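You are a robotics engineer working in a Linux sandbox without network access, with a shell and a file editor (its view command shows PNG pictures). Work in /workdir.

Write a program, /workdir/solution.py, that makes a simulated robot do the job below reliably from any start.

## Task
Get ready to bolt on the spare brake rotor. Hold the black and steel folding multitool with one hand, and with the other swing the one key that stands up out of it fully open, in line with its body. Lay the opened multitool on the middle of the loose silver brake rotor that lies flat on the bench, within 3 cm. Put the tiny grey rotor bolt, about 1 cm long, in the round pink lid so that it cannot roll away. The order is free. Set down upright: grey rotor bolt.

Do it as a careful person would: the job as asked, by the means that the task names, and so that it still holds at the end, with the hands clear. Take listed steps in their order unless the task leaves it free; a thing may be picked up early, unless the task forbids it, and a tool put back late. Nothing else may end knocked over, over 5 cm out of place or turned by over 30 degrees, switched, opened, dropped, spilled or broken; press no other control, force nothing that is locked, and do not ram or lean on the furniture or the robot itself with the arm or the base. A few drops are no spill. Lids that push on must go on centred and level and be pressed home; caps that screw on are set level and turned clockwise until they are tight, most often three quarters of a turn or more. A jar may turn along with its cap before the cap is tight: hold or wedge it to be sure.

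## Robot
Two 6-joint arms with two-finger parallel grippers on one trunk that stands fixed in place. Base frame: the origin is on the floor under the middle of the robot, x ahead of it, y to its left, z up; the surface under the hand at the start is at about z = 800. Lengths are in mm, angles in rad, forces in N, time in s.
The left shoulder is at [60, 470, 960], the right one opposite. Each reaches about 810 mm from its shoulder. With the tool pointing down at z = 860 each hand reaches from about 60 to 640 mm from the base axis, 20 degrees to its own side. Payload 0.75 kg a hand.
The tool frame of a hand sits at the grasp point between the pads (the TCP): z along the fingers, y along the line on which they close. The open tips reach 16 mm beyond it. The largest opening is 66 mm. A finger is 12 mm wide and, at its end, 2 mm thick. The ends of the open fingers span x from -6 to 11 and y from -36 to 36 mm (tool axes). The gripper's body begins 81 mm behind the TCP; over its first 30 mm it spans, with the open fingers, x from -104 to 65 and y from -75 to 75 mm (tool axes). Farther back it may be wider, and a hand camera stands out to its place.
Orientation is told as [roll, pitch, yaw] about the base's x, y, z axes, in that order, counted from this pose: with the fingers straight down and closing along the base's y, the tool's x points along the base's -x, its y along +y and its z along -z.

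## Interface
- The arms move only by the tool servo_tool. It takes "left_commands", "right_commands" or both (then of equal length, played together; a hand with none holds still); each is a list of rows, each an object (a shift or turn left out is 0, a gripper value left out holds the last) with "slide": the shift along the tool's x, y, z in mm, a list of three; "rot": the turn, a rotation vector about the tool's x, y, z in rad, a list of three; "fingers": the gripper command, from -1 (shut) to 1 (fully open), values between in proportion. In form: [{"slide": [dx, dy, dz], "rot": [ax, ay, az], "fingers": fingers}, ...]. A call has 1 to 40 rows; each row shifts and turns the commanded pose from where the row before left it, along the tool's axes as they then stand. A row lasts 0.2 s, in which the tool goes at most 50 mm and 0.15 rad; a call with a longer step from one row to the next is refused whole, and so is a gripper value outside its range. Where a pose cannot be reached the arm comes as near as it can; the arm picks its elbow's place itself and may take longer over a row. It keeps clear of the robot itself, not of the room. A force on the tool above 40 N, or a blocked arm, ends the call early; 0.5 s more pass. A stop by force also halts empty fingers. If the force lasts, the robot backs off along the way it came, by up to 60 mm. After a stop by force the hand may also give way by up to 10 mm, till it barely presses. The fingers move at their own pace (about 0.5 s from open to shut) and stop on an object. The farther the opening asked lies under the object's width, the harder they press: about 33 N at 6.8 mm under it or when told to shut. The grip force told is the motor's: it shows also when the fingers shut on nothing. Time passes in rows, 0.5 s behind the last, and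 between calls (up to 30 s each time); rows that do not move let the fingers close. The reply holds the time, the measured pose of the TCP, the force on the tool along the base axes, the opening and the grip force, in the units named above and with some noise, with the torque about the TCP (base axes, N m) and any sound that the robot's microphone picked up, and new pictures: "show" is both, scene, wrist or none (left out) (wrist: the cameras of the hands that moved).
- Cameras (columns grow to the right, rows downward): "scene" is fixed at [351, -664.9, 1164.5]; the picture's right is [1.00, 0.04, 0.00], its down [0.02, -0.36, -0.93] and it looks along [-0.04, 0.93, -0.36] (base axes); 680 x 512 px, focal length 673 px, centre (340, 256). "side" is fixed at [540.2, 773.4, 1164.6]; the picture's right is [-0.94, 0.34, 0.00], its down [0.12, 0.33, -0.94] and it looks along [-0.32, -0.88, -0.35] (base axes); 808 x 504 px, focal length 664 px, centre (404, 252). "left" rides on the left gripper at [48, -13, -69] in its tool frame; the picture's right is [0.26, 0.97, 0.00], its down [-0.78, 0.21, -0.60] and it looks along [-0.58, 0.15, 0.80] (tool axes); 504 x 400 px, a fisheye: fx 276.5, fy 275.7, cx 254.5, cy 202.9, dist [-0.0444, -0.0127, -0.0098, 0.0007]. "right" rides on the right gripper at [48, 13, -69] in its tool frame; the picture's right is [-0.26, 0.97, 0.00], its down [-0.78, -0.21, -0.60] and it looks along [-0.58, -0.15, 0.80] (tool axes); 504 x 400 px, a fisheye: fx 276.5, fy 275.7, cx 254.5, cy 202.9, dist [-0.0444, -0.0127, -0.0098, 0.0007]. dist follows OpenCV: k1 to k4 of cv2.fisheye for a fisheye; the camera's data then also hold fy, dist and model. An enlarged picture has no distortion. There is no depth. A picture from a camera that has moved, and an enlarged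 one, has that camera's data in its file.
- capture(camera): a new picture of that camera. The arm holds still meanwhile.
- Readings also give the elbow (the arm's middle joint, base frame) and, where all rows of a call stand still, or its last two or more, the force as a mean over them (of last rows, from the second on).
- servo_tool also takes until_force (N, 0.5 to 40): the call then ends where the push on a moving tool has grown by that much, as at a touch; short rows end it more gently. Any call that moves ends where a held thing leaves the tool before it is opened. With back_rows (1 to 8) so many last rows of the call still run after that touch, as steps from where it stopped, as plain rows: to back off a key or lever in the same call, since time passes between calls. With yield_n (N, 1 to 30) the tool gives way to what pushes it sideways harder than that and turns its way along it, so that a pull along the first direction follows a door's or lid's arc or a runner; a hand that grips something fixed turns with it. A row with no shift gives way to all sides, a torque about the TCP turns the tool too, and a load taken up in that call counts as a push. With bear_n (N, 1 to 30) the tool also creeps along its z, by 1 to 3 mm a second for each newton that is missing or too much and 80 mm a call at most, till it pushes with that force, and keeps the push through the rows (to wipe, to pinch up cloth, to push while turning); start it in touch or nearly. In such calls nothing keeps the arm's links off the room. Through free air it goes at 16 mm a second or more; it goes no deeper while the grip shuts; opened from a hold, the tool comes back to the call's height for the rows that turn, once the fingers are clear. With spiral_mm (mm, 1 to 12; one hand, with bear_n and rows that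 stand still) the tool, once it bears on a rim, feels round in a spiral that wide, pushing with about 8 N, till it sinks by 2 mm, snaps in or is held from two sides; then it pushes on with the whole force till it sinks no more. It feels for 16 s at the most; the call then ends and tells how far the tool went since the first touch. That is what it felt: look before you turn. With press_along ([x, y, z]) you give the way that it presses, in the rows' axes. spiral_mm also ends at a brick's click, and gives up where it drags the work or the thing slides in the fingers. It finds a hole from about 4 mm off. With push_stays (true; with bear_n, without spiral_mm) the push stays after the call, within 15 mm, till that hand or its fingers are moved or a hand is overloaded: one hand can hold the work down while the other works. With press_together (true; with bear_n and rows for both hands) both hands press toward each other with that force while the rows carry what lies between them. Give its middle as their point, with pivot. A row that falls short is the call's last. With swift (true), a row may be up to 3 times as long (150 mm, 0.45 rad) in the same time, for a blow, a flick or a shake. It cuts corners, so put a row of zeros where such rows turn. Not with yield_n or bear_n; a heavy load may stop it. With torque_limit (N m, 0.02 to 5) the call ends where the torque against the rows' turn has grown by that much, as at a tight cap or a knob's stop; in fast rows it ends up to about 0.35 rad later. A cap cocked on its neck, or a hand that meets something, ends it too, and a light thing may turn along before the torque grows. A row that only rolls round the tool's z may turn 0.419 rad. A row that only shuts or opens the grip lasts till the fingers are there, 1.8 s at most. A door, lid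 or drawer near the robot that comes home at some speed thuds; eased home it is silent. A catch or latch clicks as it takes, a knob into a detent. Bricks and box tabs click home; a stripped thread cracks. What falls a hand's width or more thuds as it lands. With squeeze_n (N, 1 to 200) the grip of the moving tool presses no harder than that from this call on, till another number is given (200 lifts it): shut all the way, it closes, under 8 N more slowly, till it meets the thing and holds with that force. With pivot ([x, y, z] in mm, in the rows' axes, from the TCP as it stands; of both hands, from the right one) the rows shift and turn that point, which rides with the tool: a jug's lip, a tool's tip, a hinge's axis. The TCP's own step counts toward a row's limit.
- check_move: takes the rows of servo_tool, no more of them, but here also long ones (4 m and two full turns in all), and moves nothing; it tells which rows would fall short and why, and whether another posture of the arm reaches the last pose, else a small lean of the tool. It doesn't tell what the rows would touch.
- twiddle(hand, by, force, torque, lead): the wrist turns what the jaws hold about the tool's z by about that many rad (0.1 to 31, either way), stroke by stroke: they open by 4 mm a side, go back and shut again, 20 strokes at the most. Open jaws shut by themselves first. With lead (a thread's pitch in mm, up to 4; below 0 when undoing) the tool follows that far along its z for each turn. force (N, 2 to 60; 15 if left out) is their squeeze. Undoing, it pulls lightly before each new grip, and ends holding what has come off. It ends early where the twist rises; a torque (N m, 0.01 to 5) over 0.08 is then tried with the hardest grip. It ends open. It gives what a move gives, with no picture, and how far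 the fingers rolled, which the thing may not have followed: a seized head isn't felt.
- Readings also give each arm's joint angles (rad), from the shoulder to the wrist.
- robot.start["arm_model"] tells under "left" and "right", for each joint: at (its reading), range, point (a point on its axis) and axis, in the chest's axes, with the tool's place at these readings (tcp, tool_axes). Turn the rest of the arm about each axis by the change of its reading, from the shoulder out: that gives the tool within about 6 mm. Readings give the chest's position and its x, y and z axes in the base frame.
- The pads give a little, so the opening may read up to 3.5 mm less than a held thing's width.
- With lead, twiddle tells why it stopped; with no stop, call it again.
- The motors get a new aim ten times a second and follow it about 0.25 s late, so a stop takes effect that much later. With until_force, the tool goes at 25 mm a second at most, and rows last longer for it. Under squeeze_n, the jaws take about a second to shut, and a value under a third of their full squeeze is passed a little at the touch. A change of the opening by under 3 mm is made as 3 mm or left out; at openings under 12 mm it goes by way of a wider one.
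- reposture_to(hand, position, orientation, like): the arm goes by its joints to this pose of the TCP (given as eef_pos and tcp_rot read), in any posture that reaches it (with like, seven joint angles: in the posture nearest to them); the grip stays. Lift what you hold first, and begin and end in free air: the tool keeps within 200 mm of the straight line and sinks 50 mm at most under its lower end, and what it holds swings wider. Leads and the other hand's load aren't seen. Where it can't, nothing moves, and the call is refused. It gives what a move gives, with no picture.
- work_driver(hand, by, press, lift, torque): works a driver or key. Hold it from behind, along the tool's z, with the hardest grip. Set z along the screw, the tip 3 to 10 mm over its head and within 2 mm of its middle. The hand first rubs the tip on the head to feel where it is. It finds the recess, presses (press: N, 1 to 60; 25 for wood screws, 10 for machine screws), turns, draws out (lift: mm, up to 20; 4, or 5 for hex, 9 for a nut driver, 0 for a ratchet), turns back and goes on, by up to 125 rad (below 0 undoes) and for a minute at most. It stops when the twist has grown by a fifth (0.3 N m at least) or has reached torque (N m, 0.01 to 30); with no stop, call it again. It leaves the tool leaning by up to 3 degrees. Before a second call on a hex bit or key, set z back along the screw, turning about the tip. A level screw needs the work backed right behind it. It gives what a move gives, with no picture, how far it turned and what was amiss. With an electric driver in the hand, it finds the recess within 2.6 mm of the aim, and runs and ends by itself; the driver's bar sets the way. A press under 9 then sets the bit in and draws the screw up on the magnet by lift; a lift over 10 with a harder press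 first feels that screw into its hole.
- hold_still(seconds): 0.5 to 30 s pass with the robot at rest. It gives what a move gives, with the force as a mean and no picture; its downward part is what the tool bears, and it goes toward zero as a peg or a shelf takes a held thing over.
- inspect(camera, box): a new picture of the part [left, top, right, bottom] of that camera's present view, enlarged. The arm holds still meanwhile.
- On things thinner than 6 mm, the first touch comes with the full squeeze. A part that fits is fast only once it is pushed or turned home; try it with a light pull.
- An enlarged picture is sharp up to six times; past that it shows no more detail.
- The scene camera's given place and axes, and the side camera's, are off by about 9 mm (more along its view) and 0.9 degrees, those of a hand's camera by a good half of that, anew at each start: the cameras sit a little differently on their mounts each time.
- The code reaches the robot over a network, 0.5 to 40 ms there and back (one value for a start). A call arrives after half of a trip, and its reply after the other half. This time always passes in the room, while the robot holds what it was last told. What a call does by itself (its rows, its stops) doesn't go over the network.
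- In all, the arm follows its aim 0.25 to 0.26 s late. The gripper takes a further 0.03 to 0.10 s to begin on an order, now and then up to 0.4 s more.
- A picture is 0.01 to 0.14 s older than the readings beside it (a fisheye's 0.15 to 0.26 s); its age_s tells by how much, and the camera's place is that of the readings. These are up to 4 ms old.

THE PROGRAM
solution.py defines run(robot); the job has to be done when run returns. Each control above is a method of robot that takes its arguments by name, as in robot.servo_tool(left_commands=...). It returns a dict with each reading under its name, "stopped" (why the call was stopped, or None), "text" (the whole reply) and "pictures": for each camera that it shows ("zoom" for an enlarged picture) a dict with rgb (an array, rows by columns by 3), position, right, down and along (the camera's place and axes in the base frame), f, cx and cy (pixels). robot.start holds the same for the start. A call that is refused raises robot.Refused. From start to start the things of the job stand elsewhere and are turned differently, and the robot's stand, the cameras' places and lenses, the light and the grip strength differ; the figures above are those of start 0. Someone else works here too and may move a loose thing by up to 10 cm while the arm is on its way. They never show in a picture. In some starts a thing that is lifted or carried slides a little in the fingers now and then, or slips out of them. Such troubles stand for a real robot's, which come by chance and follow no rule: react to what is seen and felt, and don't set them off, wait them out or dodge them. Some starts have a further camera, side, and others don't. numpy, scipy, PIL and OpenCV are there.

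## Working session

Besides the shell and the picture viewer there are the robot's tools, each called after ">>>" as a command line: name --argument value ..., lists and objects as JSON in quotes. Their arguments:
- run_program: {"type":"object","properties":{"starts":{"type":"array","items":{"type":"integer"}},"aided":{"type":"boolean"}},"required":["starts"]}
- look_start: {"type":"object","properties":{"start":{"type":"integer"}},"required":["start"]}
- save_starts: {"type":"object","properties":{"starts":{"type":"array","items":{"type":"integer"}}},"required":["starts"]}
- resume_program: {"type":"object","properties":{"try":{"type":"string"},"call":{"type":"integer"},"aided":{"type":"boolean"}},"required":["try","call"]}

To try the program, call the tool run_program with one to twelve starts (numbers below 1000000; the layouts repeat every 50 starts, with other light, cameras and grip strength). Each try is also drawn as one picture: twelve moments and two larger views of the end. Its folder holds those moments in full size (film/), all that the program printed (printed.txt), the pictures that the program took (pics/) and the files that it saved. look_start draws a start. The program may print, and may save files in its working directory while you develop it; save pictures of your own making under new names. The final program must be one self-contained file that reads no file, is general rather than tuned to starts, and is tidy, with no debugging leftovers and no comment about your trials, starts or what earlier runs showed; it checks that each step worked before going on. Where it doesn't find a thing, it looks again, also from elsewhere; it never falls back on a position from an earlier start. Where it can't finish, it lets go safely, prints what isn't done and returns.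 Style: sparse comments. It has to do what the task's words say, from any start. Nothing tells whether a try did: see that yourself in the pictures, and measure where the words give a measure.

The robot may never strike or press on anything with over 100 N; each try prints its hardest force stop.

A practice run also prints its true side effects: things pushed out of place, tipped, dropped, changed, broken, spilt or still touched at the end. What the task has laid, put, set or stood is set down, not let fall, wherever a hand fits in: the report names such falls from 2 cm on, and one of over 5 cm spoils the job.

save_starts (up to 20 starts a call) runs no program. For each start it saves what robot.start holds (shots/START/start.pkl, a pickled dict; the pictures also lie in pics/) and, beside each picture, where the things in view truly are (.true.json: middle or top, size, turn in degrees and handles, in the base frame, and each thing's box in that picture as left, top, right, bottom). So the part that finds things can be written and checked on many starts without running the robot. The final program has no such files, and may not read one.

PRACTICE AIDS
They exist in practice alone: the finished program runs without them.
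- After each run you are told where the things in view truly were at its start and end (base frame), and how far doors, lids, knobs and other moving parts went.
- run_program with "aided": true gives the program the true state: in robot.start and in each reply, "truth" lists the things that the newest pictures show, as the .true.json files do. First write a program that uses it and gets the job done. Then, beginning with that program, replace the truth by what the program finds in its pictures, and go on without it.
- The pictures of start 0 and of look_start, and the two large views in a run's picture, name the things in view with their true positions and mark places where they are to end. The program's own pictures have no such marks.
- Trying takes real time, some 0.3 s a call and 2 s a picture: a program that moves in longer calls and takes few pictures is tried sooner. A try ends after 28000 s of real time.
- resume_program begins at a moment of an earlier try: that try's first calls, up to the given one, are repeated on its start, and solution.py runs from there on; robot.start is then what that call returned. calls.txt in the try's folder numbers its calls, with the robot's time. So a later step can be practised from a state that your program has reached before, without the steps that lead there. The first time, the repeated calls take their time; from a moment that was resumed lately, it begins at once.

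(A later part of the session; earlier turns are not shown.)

```bash
cd /workdir && ls && wc -l src/*.py && cat lg.sh build.sh && ./lg.sh 21 | head -150
```

```text
__pycache__
_dev.py
build.sh
cal.pkl
devlib.py
edlib.py
fing.pkl
kin.pkl
lg.sh
mont.py
o1.txt
o2.txt
pics
runs
shots
solution.py
src
src_old
start0
summ.py
t1.py
t2.py
t3.py
t4.py
t5.py
t6.py
t7.py
t8.py
t9.py
v
vlib.py
   70 src/a_geom.py
  289 src/b_view.py
  249 src/c_arm.py
    1 src/cheat.py
  467 src/d_job.py
   21 src/e1.py
   21 src/e10.py
   27 src/e11.py
   23 src/e2.py
   27 src/e3.py
   21 src/e4.py
   26 src/e5.py
   24 src/e6.py
   12 src/e7.py
   96 src/e8.py
   22 src/e9.py
    1 src/nobolt.py
   85 src/x_arm.py
   44 src/x_base.py
   18 src/x_kin.py
  120 src/z_spy.py
 1664 total
#!/bin/bash
# lg.sh RUN[_startS]: compact log
f=$(ls /workdir/runs/$(printf %03d ${1%%_*})_start${2:-*}/log.txt)
cat $f | sed 's/array//g; s/np.float64//g; s/  */ /g; s/\[ /[/g; s/\.0\b//g' | cut -c1-200
#!/bin/bash
cd /workdir/src; cat $(for n in "$@"; do echo $n.py; done) > ../solution.py; python3 -m py_compile ../solution.py
MULTITOOL_STEP #0 t0
 #1 r t5 n15 at [278.2 -408.5 1000.5] err [1.8 0.4 -0.5] F [1 -1 1] w 65.9
 #2 l t8 n13 at [346. 258.5 968.2] err [-0.7 0.6 -1.2] F [3 -1 2] w 65.9
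FIND #3 t8 left brake rotor
 #4 l t10 n4 at [345.2 258.2 965.9] err [0.8 -0.1 0.5] F [0 2 -3] w 65.9
 search v1 brake rotor r35 0.0s [0.49, 0, 0, 0]
 search v1 brake rotor r35 0.0s [0.71, 0, 0, 0]
 search v1 brake rotor r35 0.0s [0.26, 0, 0, 0]
 search v1 brake rotor r35 0.0s [0.79, 0, 0, 0]
 search v1 brake rotor r35 0.0s [0.11, 0, 0, 0]
 fit v1 brake rotor 0.75 by [-2.6 1.2 3.5] to [423.6 197.4 789.5] yaw 0 tilt 4 []
 SPOT left brake rotor (([434.3, 179.9, 800. ]), 1, 0) true [426, 185, 801] yaw -38 tilt 0 err [0.1 -0.1 -1.6 -2.6 -0.8] -0.2 lag [-3 2 -17 15 -8 8]
 #6 l t14 n16 at [441. 272.7 933.2] err [1.5 -1.5 2.6] F [-3 0 -3] w 65.9
 search v2 brake rotor r35 0.0s [0.73, 0, 0, 0]
 search v2 brake rotor r35 0.0s [0.77, 0, 0, 0]
 search v2 brake rotor r35 0.0s [0.57, 0, 0, 0]
 search v2 brake rotor r35 0.0s [0.72, 0, 0, 0]
 search v2 brake rotor r35 0.0s [0.27, 0, 0, 0]
 fit v2 brake rotor 0.82 by [-0.4 6.6 5.9] to [431.4 181.5 798.9] yaw 0 tilt 0.9 []
 SPOT left brake rotor (([432.6, 178.4, 800. ]), 0, 0) true [426, 185, 801] yaw -38 tilt 0 err [-0. -0.2 -2.2 -2.7 -0. ] -0.4 lag [-3 2 -14 15 -11 8]
 #8 l t17 n15 at [344.5 247.8 921.6] err [-0.8 0.3 -0.5] F [1 -1 -4] w 65.9
 search v3 brake rotor r35 0.0s [0.81, 0, 0, 0]
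 search v3 brake rotor r35 0.0s [0.8, 0, 0, 0]
 search v3 brake rotor r35 0.0s [0.61, 0, 0, 0]
 search v3 brake rotor r35 0.0s [0.59, 0, 0, 0]
 search v3 brake rotor r35 0.0s [0.28, 0, 0, 0]
 fit v3 brake rotor 0.88 by [-0.5 -1.1 -0.5] to [434.6 177.3 799.5] yaw -0 tilt 0.4 []
 SPOT left brake rotor (([434.7, 177. , 800. ]), 0, 0) true [426, 185, 801] yaw -38 tilt 0 err [-0. -0.1 -2.2 -2.8 -0.3] -0.2 lag [-4 2 -14 14 -11 9]
 #10 l t21 n15 at [347.1 145.8 936.6] err [-0.4 -0.6 -0.2] F [1 -2 1] w 65.9
 search v4 brake rotor r35 0.0s [0.76, 0, 0, 0]
 search v4 brake rotor r35 0.0s [0.78, 0, 0, 0]
 search v4 brake rotor r35 0.0s [0.65, 0, 0, 0]
 search v4 brake rotor r35 0.0s [0.7, 0, 0, 0]
 search v4 brake rotor r35 0.0s [0.35, 0, 0, 0]
 fit v4 brake rotor 0.86 by [-5.3 -3.3 6.7] to [431.9 176.2 799.7] yaw 0 tilt 0.3 []
 SPOT left brake rotor (([432.1, 176.7, 800. ]), 0, 0) true [426, 185, 801] yaw -38 tilt 0 err [-0.1 -0.2 -2.2 -2.7 -0.2] -0.1 lag [-4 2 -13 14 -9 9]
FIND #11 t21 left multitool
 #12 l t25 n17 at [389.1 100.3 966.1] err [-0.8 0. 1.2] F [6 -6 3] w 65.9
 search v5 multitool r35 0.1s [0.72, 0.01, 0.01, 0]
 search v5 multitool r35 0.1s [0.72, 0.02, 0.01, 0]
 search v5 multitool r35 0.1s [0.71, 0.01, 0.01, 0]
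 fit v6 multitool 0.71 by [-5.1 5. 3.7] to [460.6 8.2 806.7] yaw -91 tilt 0.8 [0.65, 0.65, 0.65, 0.65, 0.71, 0.71, 0.72, 0.71]
 SPOT left multitool (([460.4, 8.3, 807. ]), -91, 0) true [455, 17, 807] yaw -90 tilt 0 key 70 err [-0.1 -0.2 -2.2 -2.7 -0.2] 0.1 lag [-4 2 -10 14 -6 9]
 #15 l t29 n13 at [391.6 -16.9 888. ] err [1. 0.4 1.9] F [-3 8 0] w 65.9
 #16 l t30 n4 at [394.9 -17. 888.5] err [-1.8 0.6 0.3] F [1 2 0] w 65.9
 search v7 multitool r30 0.1s [0.77, 0, 0, 0]
 search v7 multitool r30 0.1s [0.77, 0, 0, 0]
 search v7 multitool r30 0.1s [0.75, 0, 0, 0]
 fit v8 multitool 0.80 by [0.4 0.4 -0.2] to [458.2 8.7 806.8] yaw -91 tilt 0.6 [0.76, 0.76, 0.76, 0.76, 0.8, 0.8, 0.8, 0.8]
 SPOT left multitool (([458.3, 8.8, 807. ]), -91, 0) true [455, 17, 807] yaw -90 tilt 0 key 70 err [-0.1 -0.2 -2.2 -2.7 -0.2] 0.1 lag [-5 0 -6 14 -5 10]
 key v9 70 clarity 0.93 body yaw -91 true [455, 17, 807] yaw -90 tilt 0 key 70
SHIFT #19 t30 [458.3 8.8 807. ]
PLAN_SHIFT #19 t30 [458.3 8.8 807. ] [460. -60. 807.]
 -> plan_shift ['left', [-12, 0, 0.82], (([460., -60., 807.]), -90)]
 #20 l t37 n21 at [457.2 111. 891.2] err [-1.9 -2.6 0.3] F [-11 4 0] w 57.9
 #21 l t38 n5 at [459.3 100.6 879. ] err [-0.1 -0.4 0.9] F [-3 1 0] w 57.9
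 search v10 multitool r30 0.1s [0.71, 0, 0, 0]
 search v10 multitool r30 0.1s [0.72, 0, 0, 0]
 search v10 multitool r30 0.1s [0.64, 0, 0, 0]
 fit v11 multitool 0.71 by [-0. 3.6 4.1] to [459.6 7.3 807.1] yaw -91 tilt 1.9 [0.58, 0.58, 0.59, 0.57, 0.72, 0.72, 0.71, 0.71]
 SPOT left multitool (([459.5, 7.2, 807. ]), -90, 0) true [455, 17, 807] yaw -90 tilt 0 key 70 err [-0.1 -0.2 -2.2 -2.7 -0.3] 0.2 lag [-4 4 -9 14 -7 10]
 #24 l t42 n11 at [458.7 51.9 835.5] err [-0.3 -1.1 -0. ] F [-2 0 1] w 57.9
 search v12 multitool r8 0.1s [0.75, 0, 0, 0]
 search v12 multitool r8 0.1s [0.7, 0, 0, 0]
 search v12 multitool r8 0.1s [0.54, 0, 0, 0]
 fit v12 multitool 0.67 by [0.5 -0.3 -0.2] to [458.6 8.2 806.8] yaw -90 tilt 0.5 [0.57, 0.57, 0.57, 0.56, 0.68, 0.68, 0.68, 0.67]
 SPOT left multitool (([458.6, 8.3, 807. ]), -90, 0) true [455, 17, 807] yaw -90 tilt 0 key 70 err [-0.1 -0.2 -2.2 -2.7 -0.4] 0.4 lag [-3 4 -11 14 -10 10]
 #26 l t44 n7 at [460. 30.9 814.2] err [0.1 1.3 0.6] F [-2 1 1] w 57.9
 search v13 multitool r8 0.1s [0.71, 0, 0, 0]
 search v13 multitool r8 0.1s [0.55, 0, 0, 0]
 search v13 multitool r8 0.1s [0.34, 0, 0, 0]
 fit v13 multitool 0.78 by [1. -3.1 -0.6] to [458.3 7.8 806.4] yaw -91 tilt 1 [0.71, 0.7, 0.7, 0.7, 0.77, 0.77, 0.76, 0.78]
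 SPOT left multitool (([458.3, 8.3, 807. ]), -91, 0) true [455, 17, 807] yaw -90 tilt 0 key 70 err [-0. -0.1 -2.2 -2.8 -0.3] 0.7 lag [-3 4 -7 14 -5 10]
 #28 l t47 n6 at [459.3 20.1 805. ] err [-0.5 0.9 -0.2] F [-5 3 2] w 57.9
 #29 l t48 n2 at [459.2 20.1 804.9] err [-0.3 0.8 -0.2] F [1 -1 2] w 57.9
 #30 l t48 n2 at [458.8 20.3 804.5] err [0. 0.4 -0. ] F [9 -5 1] w 58.1
TAKE #30 t48 left multitool [458.3 8.3 807. ] 
 #31 l t51 n7 at [458.9 20.2 804.4] err [0. 0.5 0.1] F [4 -4 1] w 38.4
CARRY #31 t51 left [459.9 -48. 804.5]
 #32 l t53 n8 at [455.2 22.5 810.7] err [12.5 -3.7 8.5] F [11 -8 -7] w 38.4
 #33 l t54 n3 at [457.3 22.2 816.3] err [8.2 -1.6 4.9] F [7 -5 -5] w 38.4
 #34 l t56 n3 at [459.3 21.3 821.1] err [4. 0.4 2.3] F [-2 0 -5] w 38.4
 #35 l t57 n3 at [457. 19.4 824. ] err [0.6 -1.9 1.8] F [4 -5 -3] w 38.4
 #36 l t59 n8 at [458. -48.5 824.9] err [0.1 -1.9 0.8] F [-11 10 -1] w 38.4
 HELD v14 [0.69] change [0.2 -0. 0.4] [-0.7 -0.1 0.2] [-10. -0. 7.1] at [458. -60.5 827.3] -90 0.3 true [456, -52, 828] yaw -90 tilt 0 key 70
PUT_DOWN #37 t59 left [459.9 -48. 804.5]
 #38 l t61 n7 at [459.4 -47.4 807. ] err [3. -0.6 2. ] F [-4 3 -4] w 38.4
 #39 l t62 n3 at [458.7 -47.4 807.6] err [2.6 -1.2 1.6] F [-2 2 -5] w 38.4
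 #40 l t63 n3 at [460.6 -47.6 810.6] err [0.2 0.7 -0.3] F [7 -6 -3] w 38.4
 #41 l t64 n3 at [461.1 -47.3 809.9] err [-0.2 1.2 -1.1] F [-3 2 -3] w 38.4
 #42 l t66 n3 at [460.3 -46.4 807.5] err [1.1 0.4 -1.1] F [-5 5 -4] w 38.4
 #43 l t67 n3 at [460.8 -47.1 806.2] err [0.4 0.9 -0.7] F [-3 4 -2] w 38.4
 #44 l t68 n3 at [460.8 -47.9 804.5] err [0.1 0.9 -0. ] F [6 -4 -3] w 38.4
 #45 l t69 n3 at [460.6 -47.9 805.4] err [-1.7 0.7 -1.7] F [-3 3 0] w 38.4
 #46 l t70 n3 at [461.7 -48.1 804.2] err [-2. 1.8 -1.7] F [5 -4 -4] w 38.4
 #47 l t71 n3 at [461.7 -48.3 804.2] err [-3.3 1.8 -2.6] F [13 -10 -2] w 38.4
 #48 l t73 n3 at [461.3 -48. 804.3] err [0.2 -0.5 -0.3] F [-5 3 -4] w 38.4
 #49 l t74 n4 at [462.3 -48.2 804.9] err [-0.4 0.6 -0.6] F [13 -11 -4] w 54.4
 -> multitool_step None
MULTITOOL_STEP #49 t74
 #50 l t77 n9 at [462.1 44.8 894.1] err [-2.7 1.1 -3.1] F [-3 1 -2] w 54.4
 #51 l t82 n24 at [278.1 409.4 1003.4] err [1.9 0.5 -3.4] F [-4 -2 -1] w 65.9
 #52 r t86 n17 at [262.8 -137.6 964. ] err [1.8 0.1 2.2] F [-3 -4 -6] w 65.9
FIND #53 t86 right pink lid
 #54 r t87 n4 at [264.7 -137. 965.9] err [-0.4 -1.2 1.2] F [3 2 0] w 65.9
 search v16 pink lid r35 0.0s [0.82, 0, 0, 0]
 search v16 pink lid r35 0.0s [0.84, 0, 0, 0]
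 search v16 pink lid r35 0.0s [0.78, 0, 0, 0]
 search v16 pink lid r35 0.0s [0.83, 0, 0, 0]
 search v16 pink lid r35 0.0s [0.73, 0, 0, 0]
 fit v16 pink lid 0.97 by [-5.2 -4.6 4.4] to [314.3 -79. 797.4] yaw 0 tilt 0.7 []
 SPOT right pink lid (([313.5, -76.7, 800. ]), 0, 0) true [316, -74, 806] yaw -88 tilt 0 err [0.1 -0.2 0.4 0.1 0.2] 0.1 lag [-3 3 -14 15 -7 4]
 #56 r t91 n15 at [220.5 -78.3 934.5] err [0.7 -1.8 1.5] F [-2 -10 -4] w 65.9
 search v17 pink lid r35 0.0s [0.85, 0, 0, 0]
 search v17 pink lid r35 0.0s [0.88, 0, 0, 0]
 search v17 pink lid r35 0.0s [0.8, 0, 0, 0]
 search v17 pink lid r35 0.0s [0.84, 0, 0, 0]
 search v17 pink lid r35 0.0s [0.74, 0, 0, 0]
 fit v17 pink lid 0.94 by [-7.4 2.9 5.9] to [315.1 -82.8 798.9] yaw -0 tilt 2.7 []
 SPOT right pink lid (([319.3, -79.2, 800. ]), 0, 0) true [316, -74, 806] yaw -88 tilt 0 err [-0. -0.2 -0.5 -0.3 1.2] -0.1 lag [-3 3 -14 15 -11 4]
 #58 r t95 n15 at [257.5 -171.7 924.5] err [-3.5 0.3 -1.8] F [0 1 1] w 65.9
 search v18 pink lid r35 0.0s [0.86, 0, 0, 0]
 search v18 pink lid r35 0.0s [0.84, 0, 0, 0]
 search v18 pink lid r35 0.0s [0.8, 0, 0, 0]
 search v18 pink lid r35 0.0s [0.72, 0, 0, 0]
 search v18 pink lid r35 0.0s [0.72, 0, 0, 0]
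 fit v18 pink lid 0.92 by [0.1 -2. -0.3] to [322.3 -75.2 799.7] yaw -0 tilt 0.6 []
 SPOT right pink lid (([322.6, -75. , 800. ]), 0, 0) true [316, -74, 806] yaw -88 tilt 0 err [-0. -0.2 -0.6 -0.5 1.1] -0.1 lag [-4 3 -14 9 -11 6]
 #60 r t98 n15 at [360.6 -160.1 936.6] err [-0.2 -0.5 -0.4] F [-6 -4 -2] w 65.9
 search v19 pink lid r35 0.0s [0.7, 0, 0, 0]
 search v19 pink lid r35 0.0s [0.55, 0, 0, 0]
 search v19 pink lid r35 0.0s [0.72, 0, 0, 0]
 search v19 pink lid r35 0.0s [0.36, 0, 0, 0]
 search v19 pink lid r35 0.0s [0.68, 0, 0, 0]
 fit v19 pink lid 0.91 by [0.6 -5.7 2.2] to [317.2 -71.7 809.2] yaw -0 tilt 0.8 []
 SPOT right pink lid (([323.1, -75.3, 800. ]), 0, 0) true [316, -74, 806] yaw -88 tilt 0 err [-0.5 -0.2 -1.7 -1.4 1.6] -1.2 lag [-3 3 -13 9 -10 6]
FIND #61 t98 right multitool
 #62 r t102 n17 at [397.3 -124.9 965.3] err [0.8 0.4 1.2] F [-2 -2 -2] w 65.9
 search v20 multitool r35 0.1s [0.65, 0, 0, 0]
 search v20 multitool r35 0.1s [0.65, 0, 0, 0]
 search v20 multitool r35 0.1s [0.63, 0, 0, 0]
 fit v21 multitool 0.75 by [1. 0.2 -1.4] to [468.9 -52. 805.6] yaw -89 tilt 0.4 [0.59, 0.59, 0.58, 0.58, 0.75, 0.75, 0.76, 0.75]
 SPOT right multitool (([468.5, -52.7, 807. ]), -89, 0) true [459, -51, 807] yaw -89 tilt 0 key 70 err [-0.3 -0. -1.7 -1.5 1.6] -0.7 lag [-3 3 -11 9 -10 6]
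 #65 r t106 n13 at [400.8 -83.7 890.2] err [-0.9 0.6 0.5] F [-2 -6 0] w 65.9
 #66 r t108 n4 at [402.2 -84.9 887.3] err [0.1 -0.6 0.2] F [-2 -5 -1] w 65.9
 search v22 multitool r30 0.1s [0.7, 0, 0, 0]
 search v22 multitool r30 0.1s [0.7, 0, 0, 0]
 search v22 multitool r30 0.1s [0.65, 0.01, 0, 0]
 fit v23 multitool 0.79 by [-3.2 -0.9 1.5] to [465.3 -52.2 804.5] yaw -88 tilt 0.6 [0.73, 0.73, 0.73, 0.73, 0.79, 0.79, 0.79, 0.79]
 SPOT right multitool (([465.3, -52.7, 807. ]), -89, 0) true [459, -51, 807] yaw -89 tilt 0 key 70 err [-0.3 -0. -1.9 -1.4 1.8] 0.2 lag [-3 4 -10 9 -7 5]
```

```bash
cd /workdir && cat src/d_job.py
```

```text
# ---------------------------------------------------------------- finding things

class Bench:
    """Knows where the things were last seen, and looks for them."""

    def __init__(self, robot):
        self.known, self.leads = {}, {}
        self.survey(View(robot.start["pictures"]["scene"]))

    def survey(self, view):
        tiles = [on_bench([x, y]) for x in (300, 440, 580) for y in np.arange(-420, 430, 140)]
        tiles = [tile for tile in tiles if view.inside(view.project(tile), -60)]
        for thing, rests in ((LID, None), (ROTOR, None), (MULTITOOL, None), (BOLT, BOLT.rests[:1])):
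            found = [f for tile in tiles
                     for f in search(view, thing.parts, rests or thing.rests, tile, 75, 1.7 * thing.cell, count=2)]
            poses = []
            for score, pose in sorted(found, key=lambda f: -f[0]):
                if score > 0.2 and all(apart(pose.p, other.p) > max(thing.radius, 50) for other in poses):
                    poses.append(pose)
            if poses and thing is LID:
                pose, share = fit(view, LID.parts, poses[0], [50, 50, 30, .03, .03, .001], 16)
                if share > 0.5:
                    view.camera, poses[0] = levelled(pose) @ view.camera, levelled(pose) @ pose
            self.leads[thing] = [pose.p for pose in poses[:5]]
            if poses:
                self.known[thing] = poses[0]

    def floor(self, thing, point):
        """What the thing lies on at that point, and the height of that."""
        for under, stuff in ((LID, PINK), (ROTOR, WOOD)):
            if thing in (BOLT, MULTITOOL) and under in self.known and apart(point, self.known[under].p) < under.radius - 4:
                return stuff, BENCH + 2
        return WOOD, BENCH

    def spot(self, arm, thing, guess, radius):
        """The thing's pose, if the arm's camera now shows it within radius of guess."""
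        ground, height = self.floor(thing, guess)
        centre, hidden = np.append(guess[:2], height), arm.fingers() + self.load_parts(arm)
        wide = arm.look(centre, thing.radius + radius)
        cell = max(thing.cell, min(2 * thing.cell, 0.8 / wide.scale(centre)))
        lifts = [0] if thing is BOLT else [0, -4, 4] if arm.aligned else [0, -7, 7, -14, 14]
        found = [(score, rest, lift) for lift in lifts
                 for score, rest in search(wide, thing.parts, thing.rests, centre + lift * UP, radius, cell, hidden, 4, ground)]
        for score, rest, lift in sorted(found, key=lambda f: -f[0])[:4]:
            if score < 0.25:
                break
            view = arm.look(rest.p, thing.radius + 8) if radius > thing.radius / 2 else wide
            slack = view.scale(rest.p) * (cell + 0.05 * thing.radius + 0.5)
            pose, share = self.settle(view, thing, rest, slack, hidden, ground)
            if share > (0.35 if thing is BOLT and score > 0.65 else 0.55):
                self.known[thing] = self.laid(arm, thing, view.camera.inverse() @ pose, rest.moved(-lift * UP))
                return self.known[thing]

    def settle(self, view, thing, rest, slack, hidden, ground):
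        """The best fit near rest. The multitool looks much the same from both ends; its keys tell which is which."""
        if thing is not MULTITOOL:
            return fit(view, thing.parts, rest, thing.freedom, slack, hidden, ground)
        ends = []
        for end in (0, np.pi):
            fits = [fit(view, thing.parts, rest @ flat(0 * UP, end + yaw), thing.freedom, slack, hidden) for yaw in (0, -0.07, 0.07)]
            ends.append(fit(view, thing.parts, max(fits, key=lambda f: f[1])[0], thing.freedom, 5, hidden))
        return max(ends, key=lambda f: f[1] + 0.2 * key_angle(view, f[0])[1])

    def laid(self, arm, thing, seen, rest):
        """The pose that the camera sees, put along its ray onto the bench."""
        if thing.wobble and not arm.load:
            arm.learn(seen, rest.p[2], thing.wobble)
        pose, eye = arm.camera @ seen, arm.camera.p
        yaw = bearing(pose.R[:, 2]) - rest.yaw if rest.tilt > 1 else pose.yaw - rest.yaw
        return Pose(eye + (pose.p - eye) * (rest.p[2] - eye[2]) / (pose.p[2] - eye[2]), turn(yaw * UP) @ rest.R)

    def track(self, arm, thing, pose):
        """The pose, mended by a close look if that shows the thing well."""
        view = arm.look(pose.p, thing.radius + 8)
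        seen, share = fit(view, thing.parts, pose, [2, 2, 2, .1, .1, .1], 2.5 * view.scale(pose.p), arm.fingers(),
                          self.floor(thing, pose.p)[0])
        return seen if share > 0.45 else pose

    def load_parts(self, arm):
        if not arm.load:
            return []
        return [((arm.hand @ arm.held)(arm.load.corners), HIDDEN)]

    def find(self, arm, thing):
        """Looks where the thing was last seen, then at its other likely places, then all over the bench."""
        last = [self.known[thing].p] if thing in self.known else []
        grid = [on_bench([x, y]) for y in np.arange(-360, 361, 144) for x in (330, 500)]
        grid.sort(key=lambda point: apart(point, (last or [arm.shoulder])[0]))
        for guess in last + self.leads[thing][1:] + grid:
            view_point = arm.facing(on_bench(guess), 190, 0.15 if thing is BOLT else 0.5)
            if arm.strain(view_point) < 1:
                arm.travel(view_point)
                pose = self.spot(arm, thing, guess, 35) or self.spot(arm, thing, guess, 115)
                if pose:
                    return pose
        raise Trouble(f"the {thing.name} is not to be found")

    def follow_up(self, arm, thing, radius=12):
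        pose = self.spot(arm, thing, self.known[thing].p, radius)
        if not pose:
            raise Trouble(f"the {thing.name} is no longer where it was")
        return pose

    def align(self, arm, thing):
        """Learns how the hand truly stands, from several views of a round thing."""
        if arm.aligned:
            return
        if thing in self.known:
            arm.travel(arm.facing(self.known[thing].p, 190, 0.5))
        arm.find_own_tips()
        point = self.find(arm, thing).p
        for aside, tilt in ((-1.0, 0.6), (0, 0.75), (1.0, 0.6)):
            views = [backed(Pose(point, hand_axes(arm.azimuth(point) + share * aside, tilt)), 165) for share in (1, 0.7, 0.4, 0)]
            arm.travel(min(views, key=lambda hand: max(arm.strain(hand), 0.7)))
            point = self.follow_up(arm, thing, 35).p
        arm.aligned = True

    def gap(self, points, skip=()):
        """The least distance of these points from the things on the bench and from the robot's own plate."""
        gaps = [np.maximum(points[:, 0] - 195, points[:, 2] - BENCH - 48)]
        for thing, pose in self.known.items():
            for middle, inner, outer, height in () if thing in skip else thing.bulk:
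                away = apart(points, pose(middle))
                gaps.append(np.maximum(np.maximum(away - outer, inner - away), points[:, 2] - BENCH - height))
        return np.min(gaps)

    def cost(self, arm, hand, opening, skip=(), load=np.zeros((0, 3))):
        """Under 1 for a pose that the arm holds well and that keeps the hand and its load clear."""
        fingers = np.vstack([points for d in (0, 30) for points, _ in finger_parts(opening, d, d + 15, BLACK)])
        housing = hand(HOUSING)
        gap = min(self.gap(np.vstack([hand(fingers), housing, load]), skip), housing[:, 2].min() - BENCH - 4)
        return max(arm.strain(hand), 1 - (gap - 3) / 12)


# ---------------------------------------------------------------- the job

ROUNDS = 8
HOLD_TILT = rad(43)
KEY_OPEN = rad(176)
FORK = 18.0


def body_grip(body, along=-22.0, yaw=0.0, tilt=HOLD_TILT):
    return Pose(body([along, 0, -2.5]), hand_axes(body.yaw + yaw, tilt))


def key_fork(body, angle, gap=0.0):
    """The fingers astride the key, the end of one of them that far behind it and square to its way."""
    lean, way = np.interp(angle, rad([100, 180]), rad([3, 16])), key_way(angle + np.pi / 2)
    behind = 2.2 + gap + 7 * max(0, np.sin(lean + rad(96) - angle))
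    axes = turn(rad(27) * way) @ turn([0, lean, 0]) @ hand_axes(np.pi / 2)
    return body @ Pose(HINGE + 43 * key_way(angle) - behind * way, axes) @ Pose([-0.7, -FORK / 2, 0])


def bolt_grip(bolt, yaw, tilt, clearance=1.0):
    """The head between the fingers' ends, toward their lower corners, which stay that far over the floor."""
    lean = np.sin(tilt)
    height = BOLT_FOOT if bolt.tilt < 1 else BOLT_LYING
    depth = (height - clearance + 2.5 * lean ** 2 - 4.85 * abs(lean)) / np.cos(tilt)
    return Pose(bolt.p, hand_axes(yaw, tilt)) @ Pose([-2.5 * lean, 0, depth if clearance == 0 else min(depth, 4.5)])


class Job:
    def __init__(self, robot):
        self.left, self.right = Arm(robot, "left"), Arm(robot, "right")
        self.left.other, self.right.other = self.right, self.left
        self.bench = Bench(robot)

    def use(self, arm):
        """Clears the bench for this arm."""
        arm.other.park()
        self.bench.align(arm, ROTOR if arm is self.left else LID)
        return arm

    def close_in(self, arm, thing, grip_for, opening, stages):
        """Brings the open fingers near the thing, looking again at each stage."""
        arm.travel(backed(grip_for(self.bench.known[thing]), stages[0]), opening)
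        pose = self.bench.follow_up(arm, thing, 30)
        for distance in stages[1:]:
            arm.go(backed(grip_for(pose), distance), 12, within=2.5)
            pose = self.bench.follow_up(arm, thing, 8)
        return pose

    def take(self, arm, thing, pose, least, most):
        held = arm.hand.inverse() @ pose
        arm.grip(*np.linspace(arm.width, most, 4)[1:], (least + most) / 2, least, 0, 0)
        if not least < arm.width < most:
            raise Trouble(f"the fingers did not get the {thing.name}")
        arm.load, arm.held = thing, Pose(held.p * [1, 0, 1], held.R)

    def check_hold(self, arm):
        """Sees how the load now sits in the fingers."""
        thing = arm.load
        if arm.width < 3:
            raise Trouble(f"the {thing.name} slipped out")
        pose = self.bench.track(arm, thing, arm.hand @ arm.held)
        change = (arm.hand @ arm.held).inverse() @ pose
        if norm(change.p) > 3.5 or norm(turn_of(change.R)[:2 if thing is BOLT else 3]) > 2 * (thing.wobble or 0.09):
            arm.held = arm.hand.inverse() @ pose

    def carry(self, arm, goal):
        """Takes the load, low over the bench and round what stands there, to above the hand's goal."""
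        def raised(hand):
            return hand.moved((BENCH + 21 - (hand @ arm.held)(arm.load.corners)[:, 2].min()) * UP)

        def route(aside):
            hands = arm.path(start, end, 20)
            way = np.cross(UP, end.p - start.p) / max(apart(end.p, start.p), 1)
            return [raised(hand.moved(aside * np.sin(np.pi * (k + 1) / len(hands)) * way)) for k, hand in enumerate(hands)]

        def cost(hands):
            return max(self.bench.cost(arm, hand, arm.width, [arm.load], (hand @ arm.held)(arm.load.corners[::9]))
                       for hand in hands)

        start, end = raised(arm.hand), raised(goal)
        if norm(start.p - arm.hand.p) > 6:
            arm.go(start, 6, within=4)
        arm.follow(min((route(aside) for aside in (0, 40, -40, 80, -80, 120, -120)), key=lambda r: max(cost(r), 0.7)))
        self.check_hold(arm)

    def put_down(self, arm, goal):
        arm.touch_down(goal)
        self.release(arm)

    def release(self, arm):
        if arm.load:
            self.bench.known[arm.load] = arm.hand @ arm.held
        arm.load = None
        arm.grip(*(arm.width + np.array([4, 8, 16, 16])))

    def recover(self):
        """Sets down whatever is held and gets both hands clear."""
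        for arm in (self.right, self.left):
            for step in (self.lower_load, self.release, Arm.park):
                try:
                    step(arm)
                except Trouble:
                    pass

    def lower_load(self, arm):
        if arm.load and arm.width > 3:
            pose = arm.hand @ arm.held
            height = pose(arm.load.corners)[:, 2].min() - self.bench.floor(arm.load, pose.p)[1]
            if height > 2:
                arm.touch_down(arm.hand.moved(-height * UP))

    # ------------------------------------------------------------ the bolt

    def bolt_rests(self, arm, held):
        """Hand poses that stand the bolt in the lid, as (cost, pose)."""
        lid, axis = self.bench.known[LID].p, held.R[:, 2]
        upright = np.arctan2(-axis[0], -axis[2])
        tilt = np.clip(upright, rad(-37), rad(45))
        roll = turn([np.clip(np.arcsin(axis[1]), -0.25, 0.25), 0, 0])
        point = lid - 22 * heading(arm.azimuth(lid)) + (2 + BOLT_FOOT) * UP
        for aside in rad(np.arange(-150, 151, 15)):
            axes = hand_axes(arm.azimuth(lid) + aside, tilt) @ roll.T
            hand = Pose(point - axes @ held.p, axes)
            yield max(self.bench.cost(arm, hand, 26, [BOLT]), abs(upright - tilt) / rad(10)) + 0.05 * abs(aside), hand

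    def plan_bolt(self, arm, bolt):
        """The grip's yaw and tilt: one from which the bolt can be stood up, if there is one."""
        if bolt.tilt < rad(40):
            yaws, tilts = arm.azimuth(bolt.p) + rad(np.arange(-90, 91, 15)), rad([25, 30, 35, 40, 45, 15, 5])
        else:
            yaws, tilts = bearing(bolt.R[:, 2]) + np.array([0, np.pi]), rad([45, 38, 31, 20, 10, 0, -10, -20, -30, -36])
        plans = []
        for yaw in yaws:
            for tilt in tilts:
                grip = bolt_grip(bolt, yaw, tilt)
                cost = max(self.bench.cost(arm, backed(grip, d), 26, [BOLT]) for d in (0, 40))
                plans.append((cost + 0.1 * abs(wrap(yaw - arm.azimuth(bolt.p))), yaw, tilt, grip))
        plans.sort(key=lambda plan: plan[0])
        if plans[0][0] > 1.2:
            raise Trouble("there is no way to take the bolt")
        rated = [(max(cost, min(c for c, _ in self.bolt_rests(arm, grip.inverse() @ bolt))), yaw, tilt)
                 for cost, yaw, tilt, grip in plans[:20] if cost < 1.2]
        best = min(rated, key=lambda plan: plan[0])
        return best[1:] if best[0] < 1 else plans[0][1:3]

    def bolt_step(self):
        arm, bench = self.use(self.right), self.bench
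        lid = bench.find(arm, LID)
        bolt = bench.find(arm, BOLT)
        if bolt.tilt < rad(25) and apart(bolt.p, lid.p) < 55:
            return True
        yaw, tilt = self.plan_bolt(arm, bolt)
        arm.travel(backed(bolt_grip(bolt, yaw, tilt), 90), 26)
        bolt = bench.follow_up(arm, BOLT, 20)
        yaw, tilt = self.plan_bolt(arm, bolt)
        bolt = self.close_in(arm, BOLT, lambda pose: bolt_grip(pose, yaw, tilt), 26, (50, 20))
        arm.feel_floor(bolt_grip(bolt, yaw, tilt, 0), bench.floor(BOLT, bolt.p)[1])
        bolt = bench.follow_up(arm, BOLT, 8)
        arm.go(bolt_grip(bolt, yaw, tilt), 8, within=FINE)
        self.take(arm, BOLT, bolt, 5, 12)
        for _ in range(2):
            self.carry(arm, self.bolt_goal(arm, tilt))
            bench.follow_up(arm, LID, 110)
        self.put_down(arm, self.bolt_goal(arm, tilt))

    def bolt_goal(self, arm, tilt):
        """Upright in the lid; failing that, lying there with its head to the arm, so that the next grip can stand it."""
        cost, hand = min(self.bolt_rests(arm, arm.held), key=lambda rest: rest[0])
        if cost < 1.2:
            return hand
        lid = self.bench.known[LID].p
        hands = [Pose(lid + 6.5 * UP, hand_axes(yaw, tilt)) @ Pose(-arm.held.p) for yaw in rad(np.arange(0, 360, 10))]
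        return min(hands, key=lambda hand: 5 * max(self.bench.cost(arm, hand, 26, [BOLT]), 0.8)
                   + (hand @ arm.held).R[:, 2] @ heading(arm.azimuth(lid)))

    # ------------------------------------------------------------ the multitool

    def work_cost(self, body):
        """How well both hands can work on a multitool that lies there."""
        outline = body(block((-38, 0, 40, 80), (-22, 22), (-7,)))
        cost = self.bench.cost(self.left, body_grip(body), 56, [MULTITOOL], outline)
        for angle in (rad(70), np.pi) if cost < 1.5 else ():
            cost = max(cost, self.bench.cost(self.right, key_fork(body, angle), FORK, [MULTITOOL]))
        return cost

    def work_place(self, body):
        places = [flat([x, y, BENCH + 7], yaw) for x in np.arange(300, 541, 20) for y in np.arange(-160, 241, 20)
                  for yaw in rad([-130, -110, -90, -70, -50])]
        return min(places, key=lambda place: max(self.work_cost(place), 0.15) + apart(place.p, body.p) / 1000
                   + 0.1 * abs(wrap(place.yaw - body.yaw)))

    def plan_shift(self, body, goal):
        """The arm and grip that bring the body to goal, turned as near to it as they can."""
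        plans = []
        for arm in (self.left, self.right):
            for end, along in ((0, -12), (np.pi, 4)):
                for aside in rad([0, 10, -10, 20, -20, 28, -28]):
                    for tilt in rad([40, 47, 25, 5]):
                        grip = (along, end + aside, tilt)
                        cost = self.bench.cost(arm, body_grip(body, *grip), 58, [MULTITOOL]) + abs(aside)
                        for short in (0, 0.25, 0.5, 0.75) if cost < 1.7 else ():
                            place = flat(goal.p, goal.yaw + short * wrap(body.yaw - goal.yaw))
                            there = self.bench.cost(arm, body_grip(place, *grip), 58, [MULTITOOL])
                            plans.append((max(cost, there) + 0.3 * abs(wrap(place.yaw - goal.yaw)), arm, grip, place))
        if not plans:
            raise Trouble("the multitool is out of reach")
        return min(plans, key=lambda plan: plan[0])[1:]

    def take_body(self, arm, *grip):
        body = self.close_in(arm, MULTITOOL, lambda pose: body_grip(pose, *grip), 58, (110, 45, 15))
        arm.go(body_grip(body, *grip), 8, within=FINE)
        self.take(arm, MULTITOOL, body, 34, 50)

    def shift(self, body):
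        """Moves the multitool to where both hands reach it."""
        arm, grip, place = self.plan_shift(body, self.work_place(body))
        self.take_body(self.use(arm), *grip)
        self.carry(arm, place @ arm.held.inverse())
        self.put_down(arm, self.level_goal(arm, place))

    def level_goal(self, arm, place):
        """The hand's pose that lays the body at place, leaning no more than the housing allows."""
        hand = place @ arm.held.inverse()
        if hand(HOUSING)[:, 2].min() < BENCH + 12:
            hand = flat(place.p, place.yaw - (arm.hand @ arm.held).yaw) @ Pose(R=arm.hand.R) @ Pose(-arm.held.p)
        return hand.moved(max(0, place.p[2] - 7 - (hand @ arm.held)(MULTITOOL.corners)[:, 2].min()) * UP)

    def see_key(self, arm):
        """The key's angle, seen from its side."""
        body = self.bench.known[MULTITOOL]
        views = [backed(Pose(body(HINGE), hand_axes(yaw, tilt)), 110) for tilt in (0.55, 0.75, 0.35)
                 for yaw in arm.azimuth(body.p) + rad([0, 15, -15, 30, -30, 45, -45])]
        arm.travel(min(views, key=lambda hand: 2 * max(arm.strain(hand), 0.5)
                       - abs(unit((hand @ arm.mount).p - body(HINGE)) @ body.R[:, 1])))
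        body = self.bench.follow_up(arm, MULTITOOL, 30)
        return key_angle(arm.look(body(HINGE), 62), body)[0]

    def stroke(self, angle):
        """Drives the key along its arc, pushing as hard as its hinge asks and following the body where it yields."""
        arm, holder = self.right, self.left
        body = self.close_in(arm, MULTITOOL, lambda pose: key_fork(pose, angle, 4), FORK, (60, 25))
        arm.go(key_fork(body, angle, 4), 8, within=1.5)
        arm.go(key_fork(body, angle, 1), 8, within=1.2)
        force = np.zeros(3)
        for _ in range(30):
            last, angle, before = angle, min(angle + rad(8), rad(186)), holder.hand.p
            frame = body.R @ np.transpose([key_way(angle + np.pi / 2), key_way(angle), [0, 1, 0]])
            arm.follow([key_fork(body, a) for a in np.linspace(last, angle, 4)[1:]], push=frame @ force)
            body = self.bench.track(arm, MULTITOOL, body.moved(holder.hand.p - before))
            behind = (key_fork(body, angle).p - arm.hand.p) @ frame
            force = np.clip(force + 0.5 * behind, [0, -6, -6], [30, 6, 6])
            self.note(body, angle, behind, force)
            if last == angle or behind[0] < -8:
                break
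            if behind[0] > 6 and angle < rad(186):
                angle = last
        arm.relax()
        arm.go(key_fork(body, min(angle, np.pi), 6), 8, within=4)

    def note(self, *a):
        pass

    def swing_key(self):
        for _ in range(5):
            angle = self.see_key(self.right)
            if angle > KEY_OPEN:
                break
            self.left.follow([self.left.hand] * 3, push=-14 * UP)
            self.stroke(angle)
            self.left.relax()
        self.right.park()
        self.check_hold(self.left)

    def rotor_place(self, arm):
        rotor = self.bench.known[ROTOR].p
        places = [flat(rotor + 9 * UP, arm.azimuth(rotor) + aside) @ Pose([-6, 0, 0]) for aside in rad(np.arange(-90, 91, 10))]
        return min(places, key=lambda place: 0.1 * abs(wrap(place.yaw - (arm.hand @ arm.held).yaw)) + max(0.3, self.bench.cost(
            arm, place @ arm.held.inverse(), 58, [MULTITOOL, ROTOR], place(HINGE + [[KEY_LENGTH, 0, -2]]))))

    def multitool_step(self):
        bench, left = self.bench, self.left
        near_left = MULTITOOL in bench.known and bench.known[MULTITOOL].p[1] > -20
        arm = self.use(left if near_left else self.right)
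        bench.find(arm, MULTITOOL)
        opened = self.see_key(arm) > KEY_OPEN - rad(2)
        body = bench.known[MULTITOOL]
        if opened and ROTOR in bench.known and apart(body.p, bench.known[ROTOR].p) < 60:
            rotor = bench.spot(arm, ROTOR, bench.known[ROTOR].p, 35)
            if rotor and apart(body.p, rotor.p) < 20:
                return True
        if (bench.cost(left, body_grip(body), 58, [MULTITOOL, ROTOR]) if opened else self.work_cost(body)) > 0.8:
            return self.shift(body)
        self.use(self.right)
        bench.find(self.use(left), ROTOR)
        self.take_body(left)
        if not opened:
            self.swing_key()
        for _ in range(2):
            self.carry(left, self.rotor_place(left) @ left.held.inverse())
            bench.spot(left, ROTOR, bench.known[ROTOR].p, 110)
        self.put_down(left, self.level_goal(left, self.rotor_place(left)))

    # ------------------------------------------------------------ all together

    def persist(self, step):
        """Repeats the step till it sees its goal met. Returns the rounds that it had to act, or the last trouble."""
        trouble = Trouble("it did not come out as it should")
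        for rounds in range(ROUNDS):
            try:
                if step():
                    return rounds
            except Trouble as error:
                trouble = error
                self.recover()
        return trouble

    def run(self):
        steps = {"the bolt upright in the lid": self.bolt_step, "the opened multitool on the rotor": self.multitool_step}
        for _ in range(3):
            results = {goal: self.persist(step) for goal, step in steps.items()}
            if not any(isinstance(result, int) and result for result in results.values()):
                break
        self.recover()
        for goal, result in results.items():
            if isinstance(result, Trouble):
                print(f"Not done: {goal}, because {result}.")


def run(robot):
    Job(robot).run()
```

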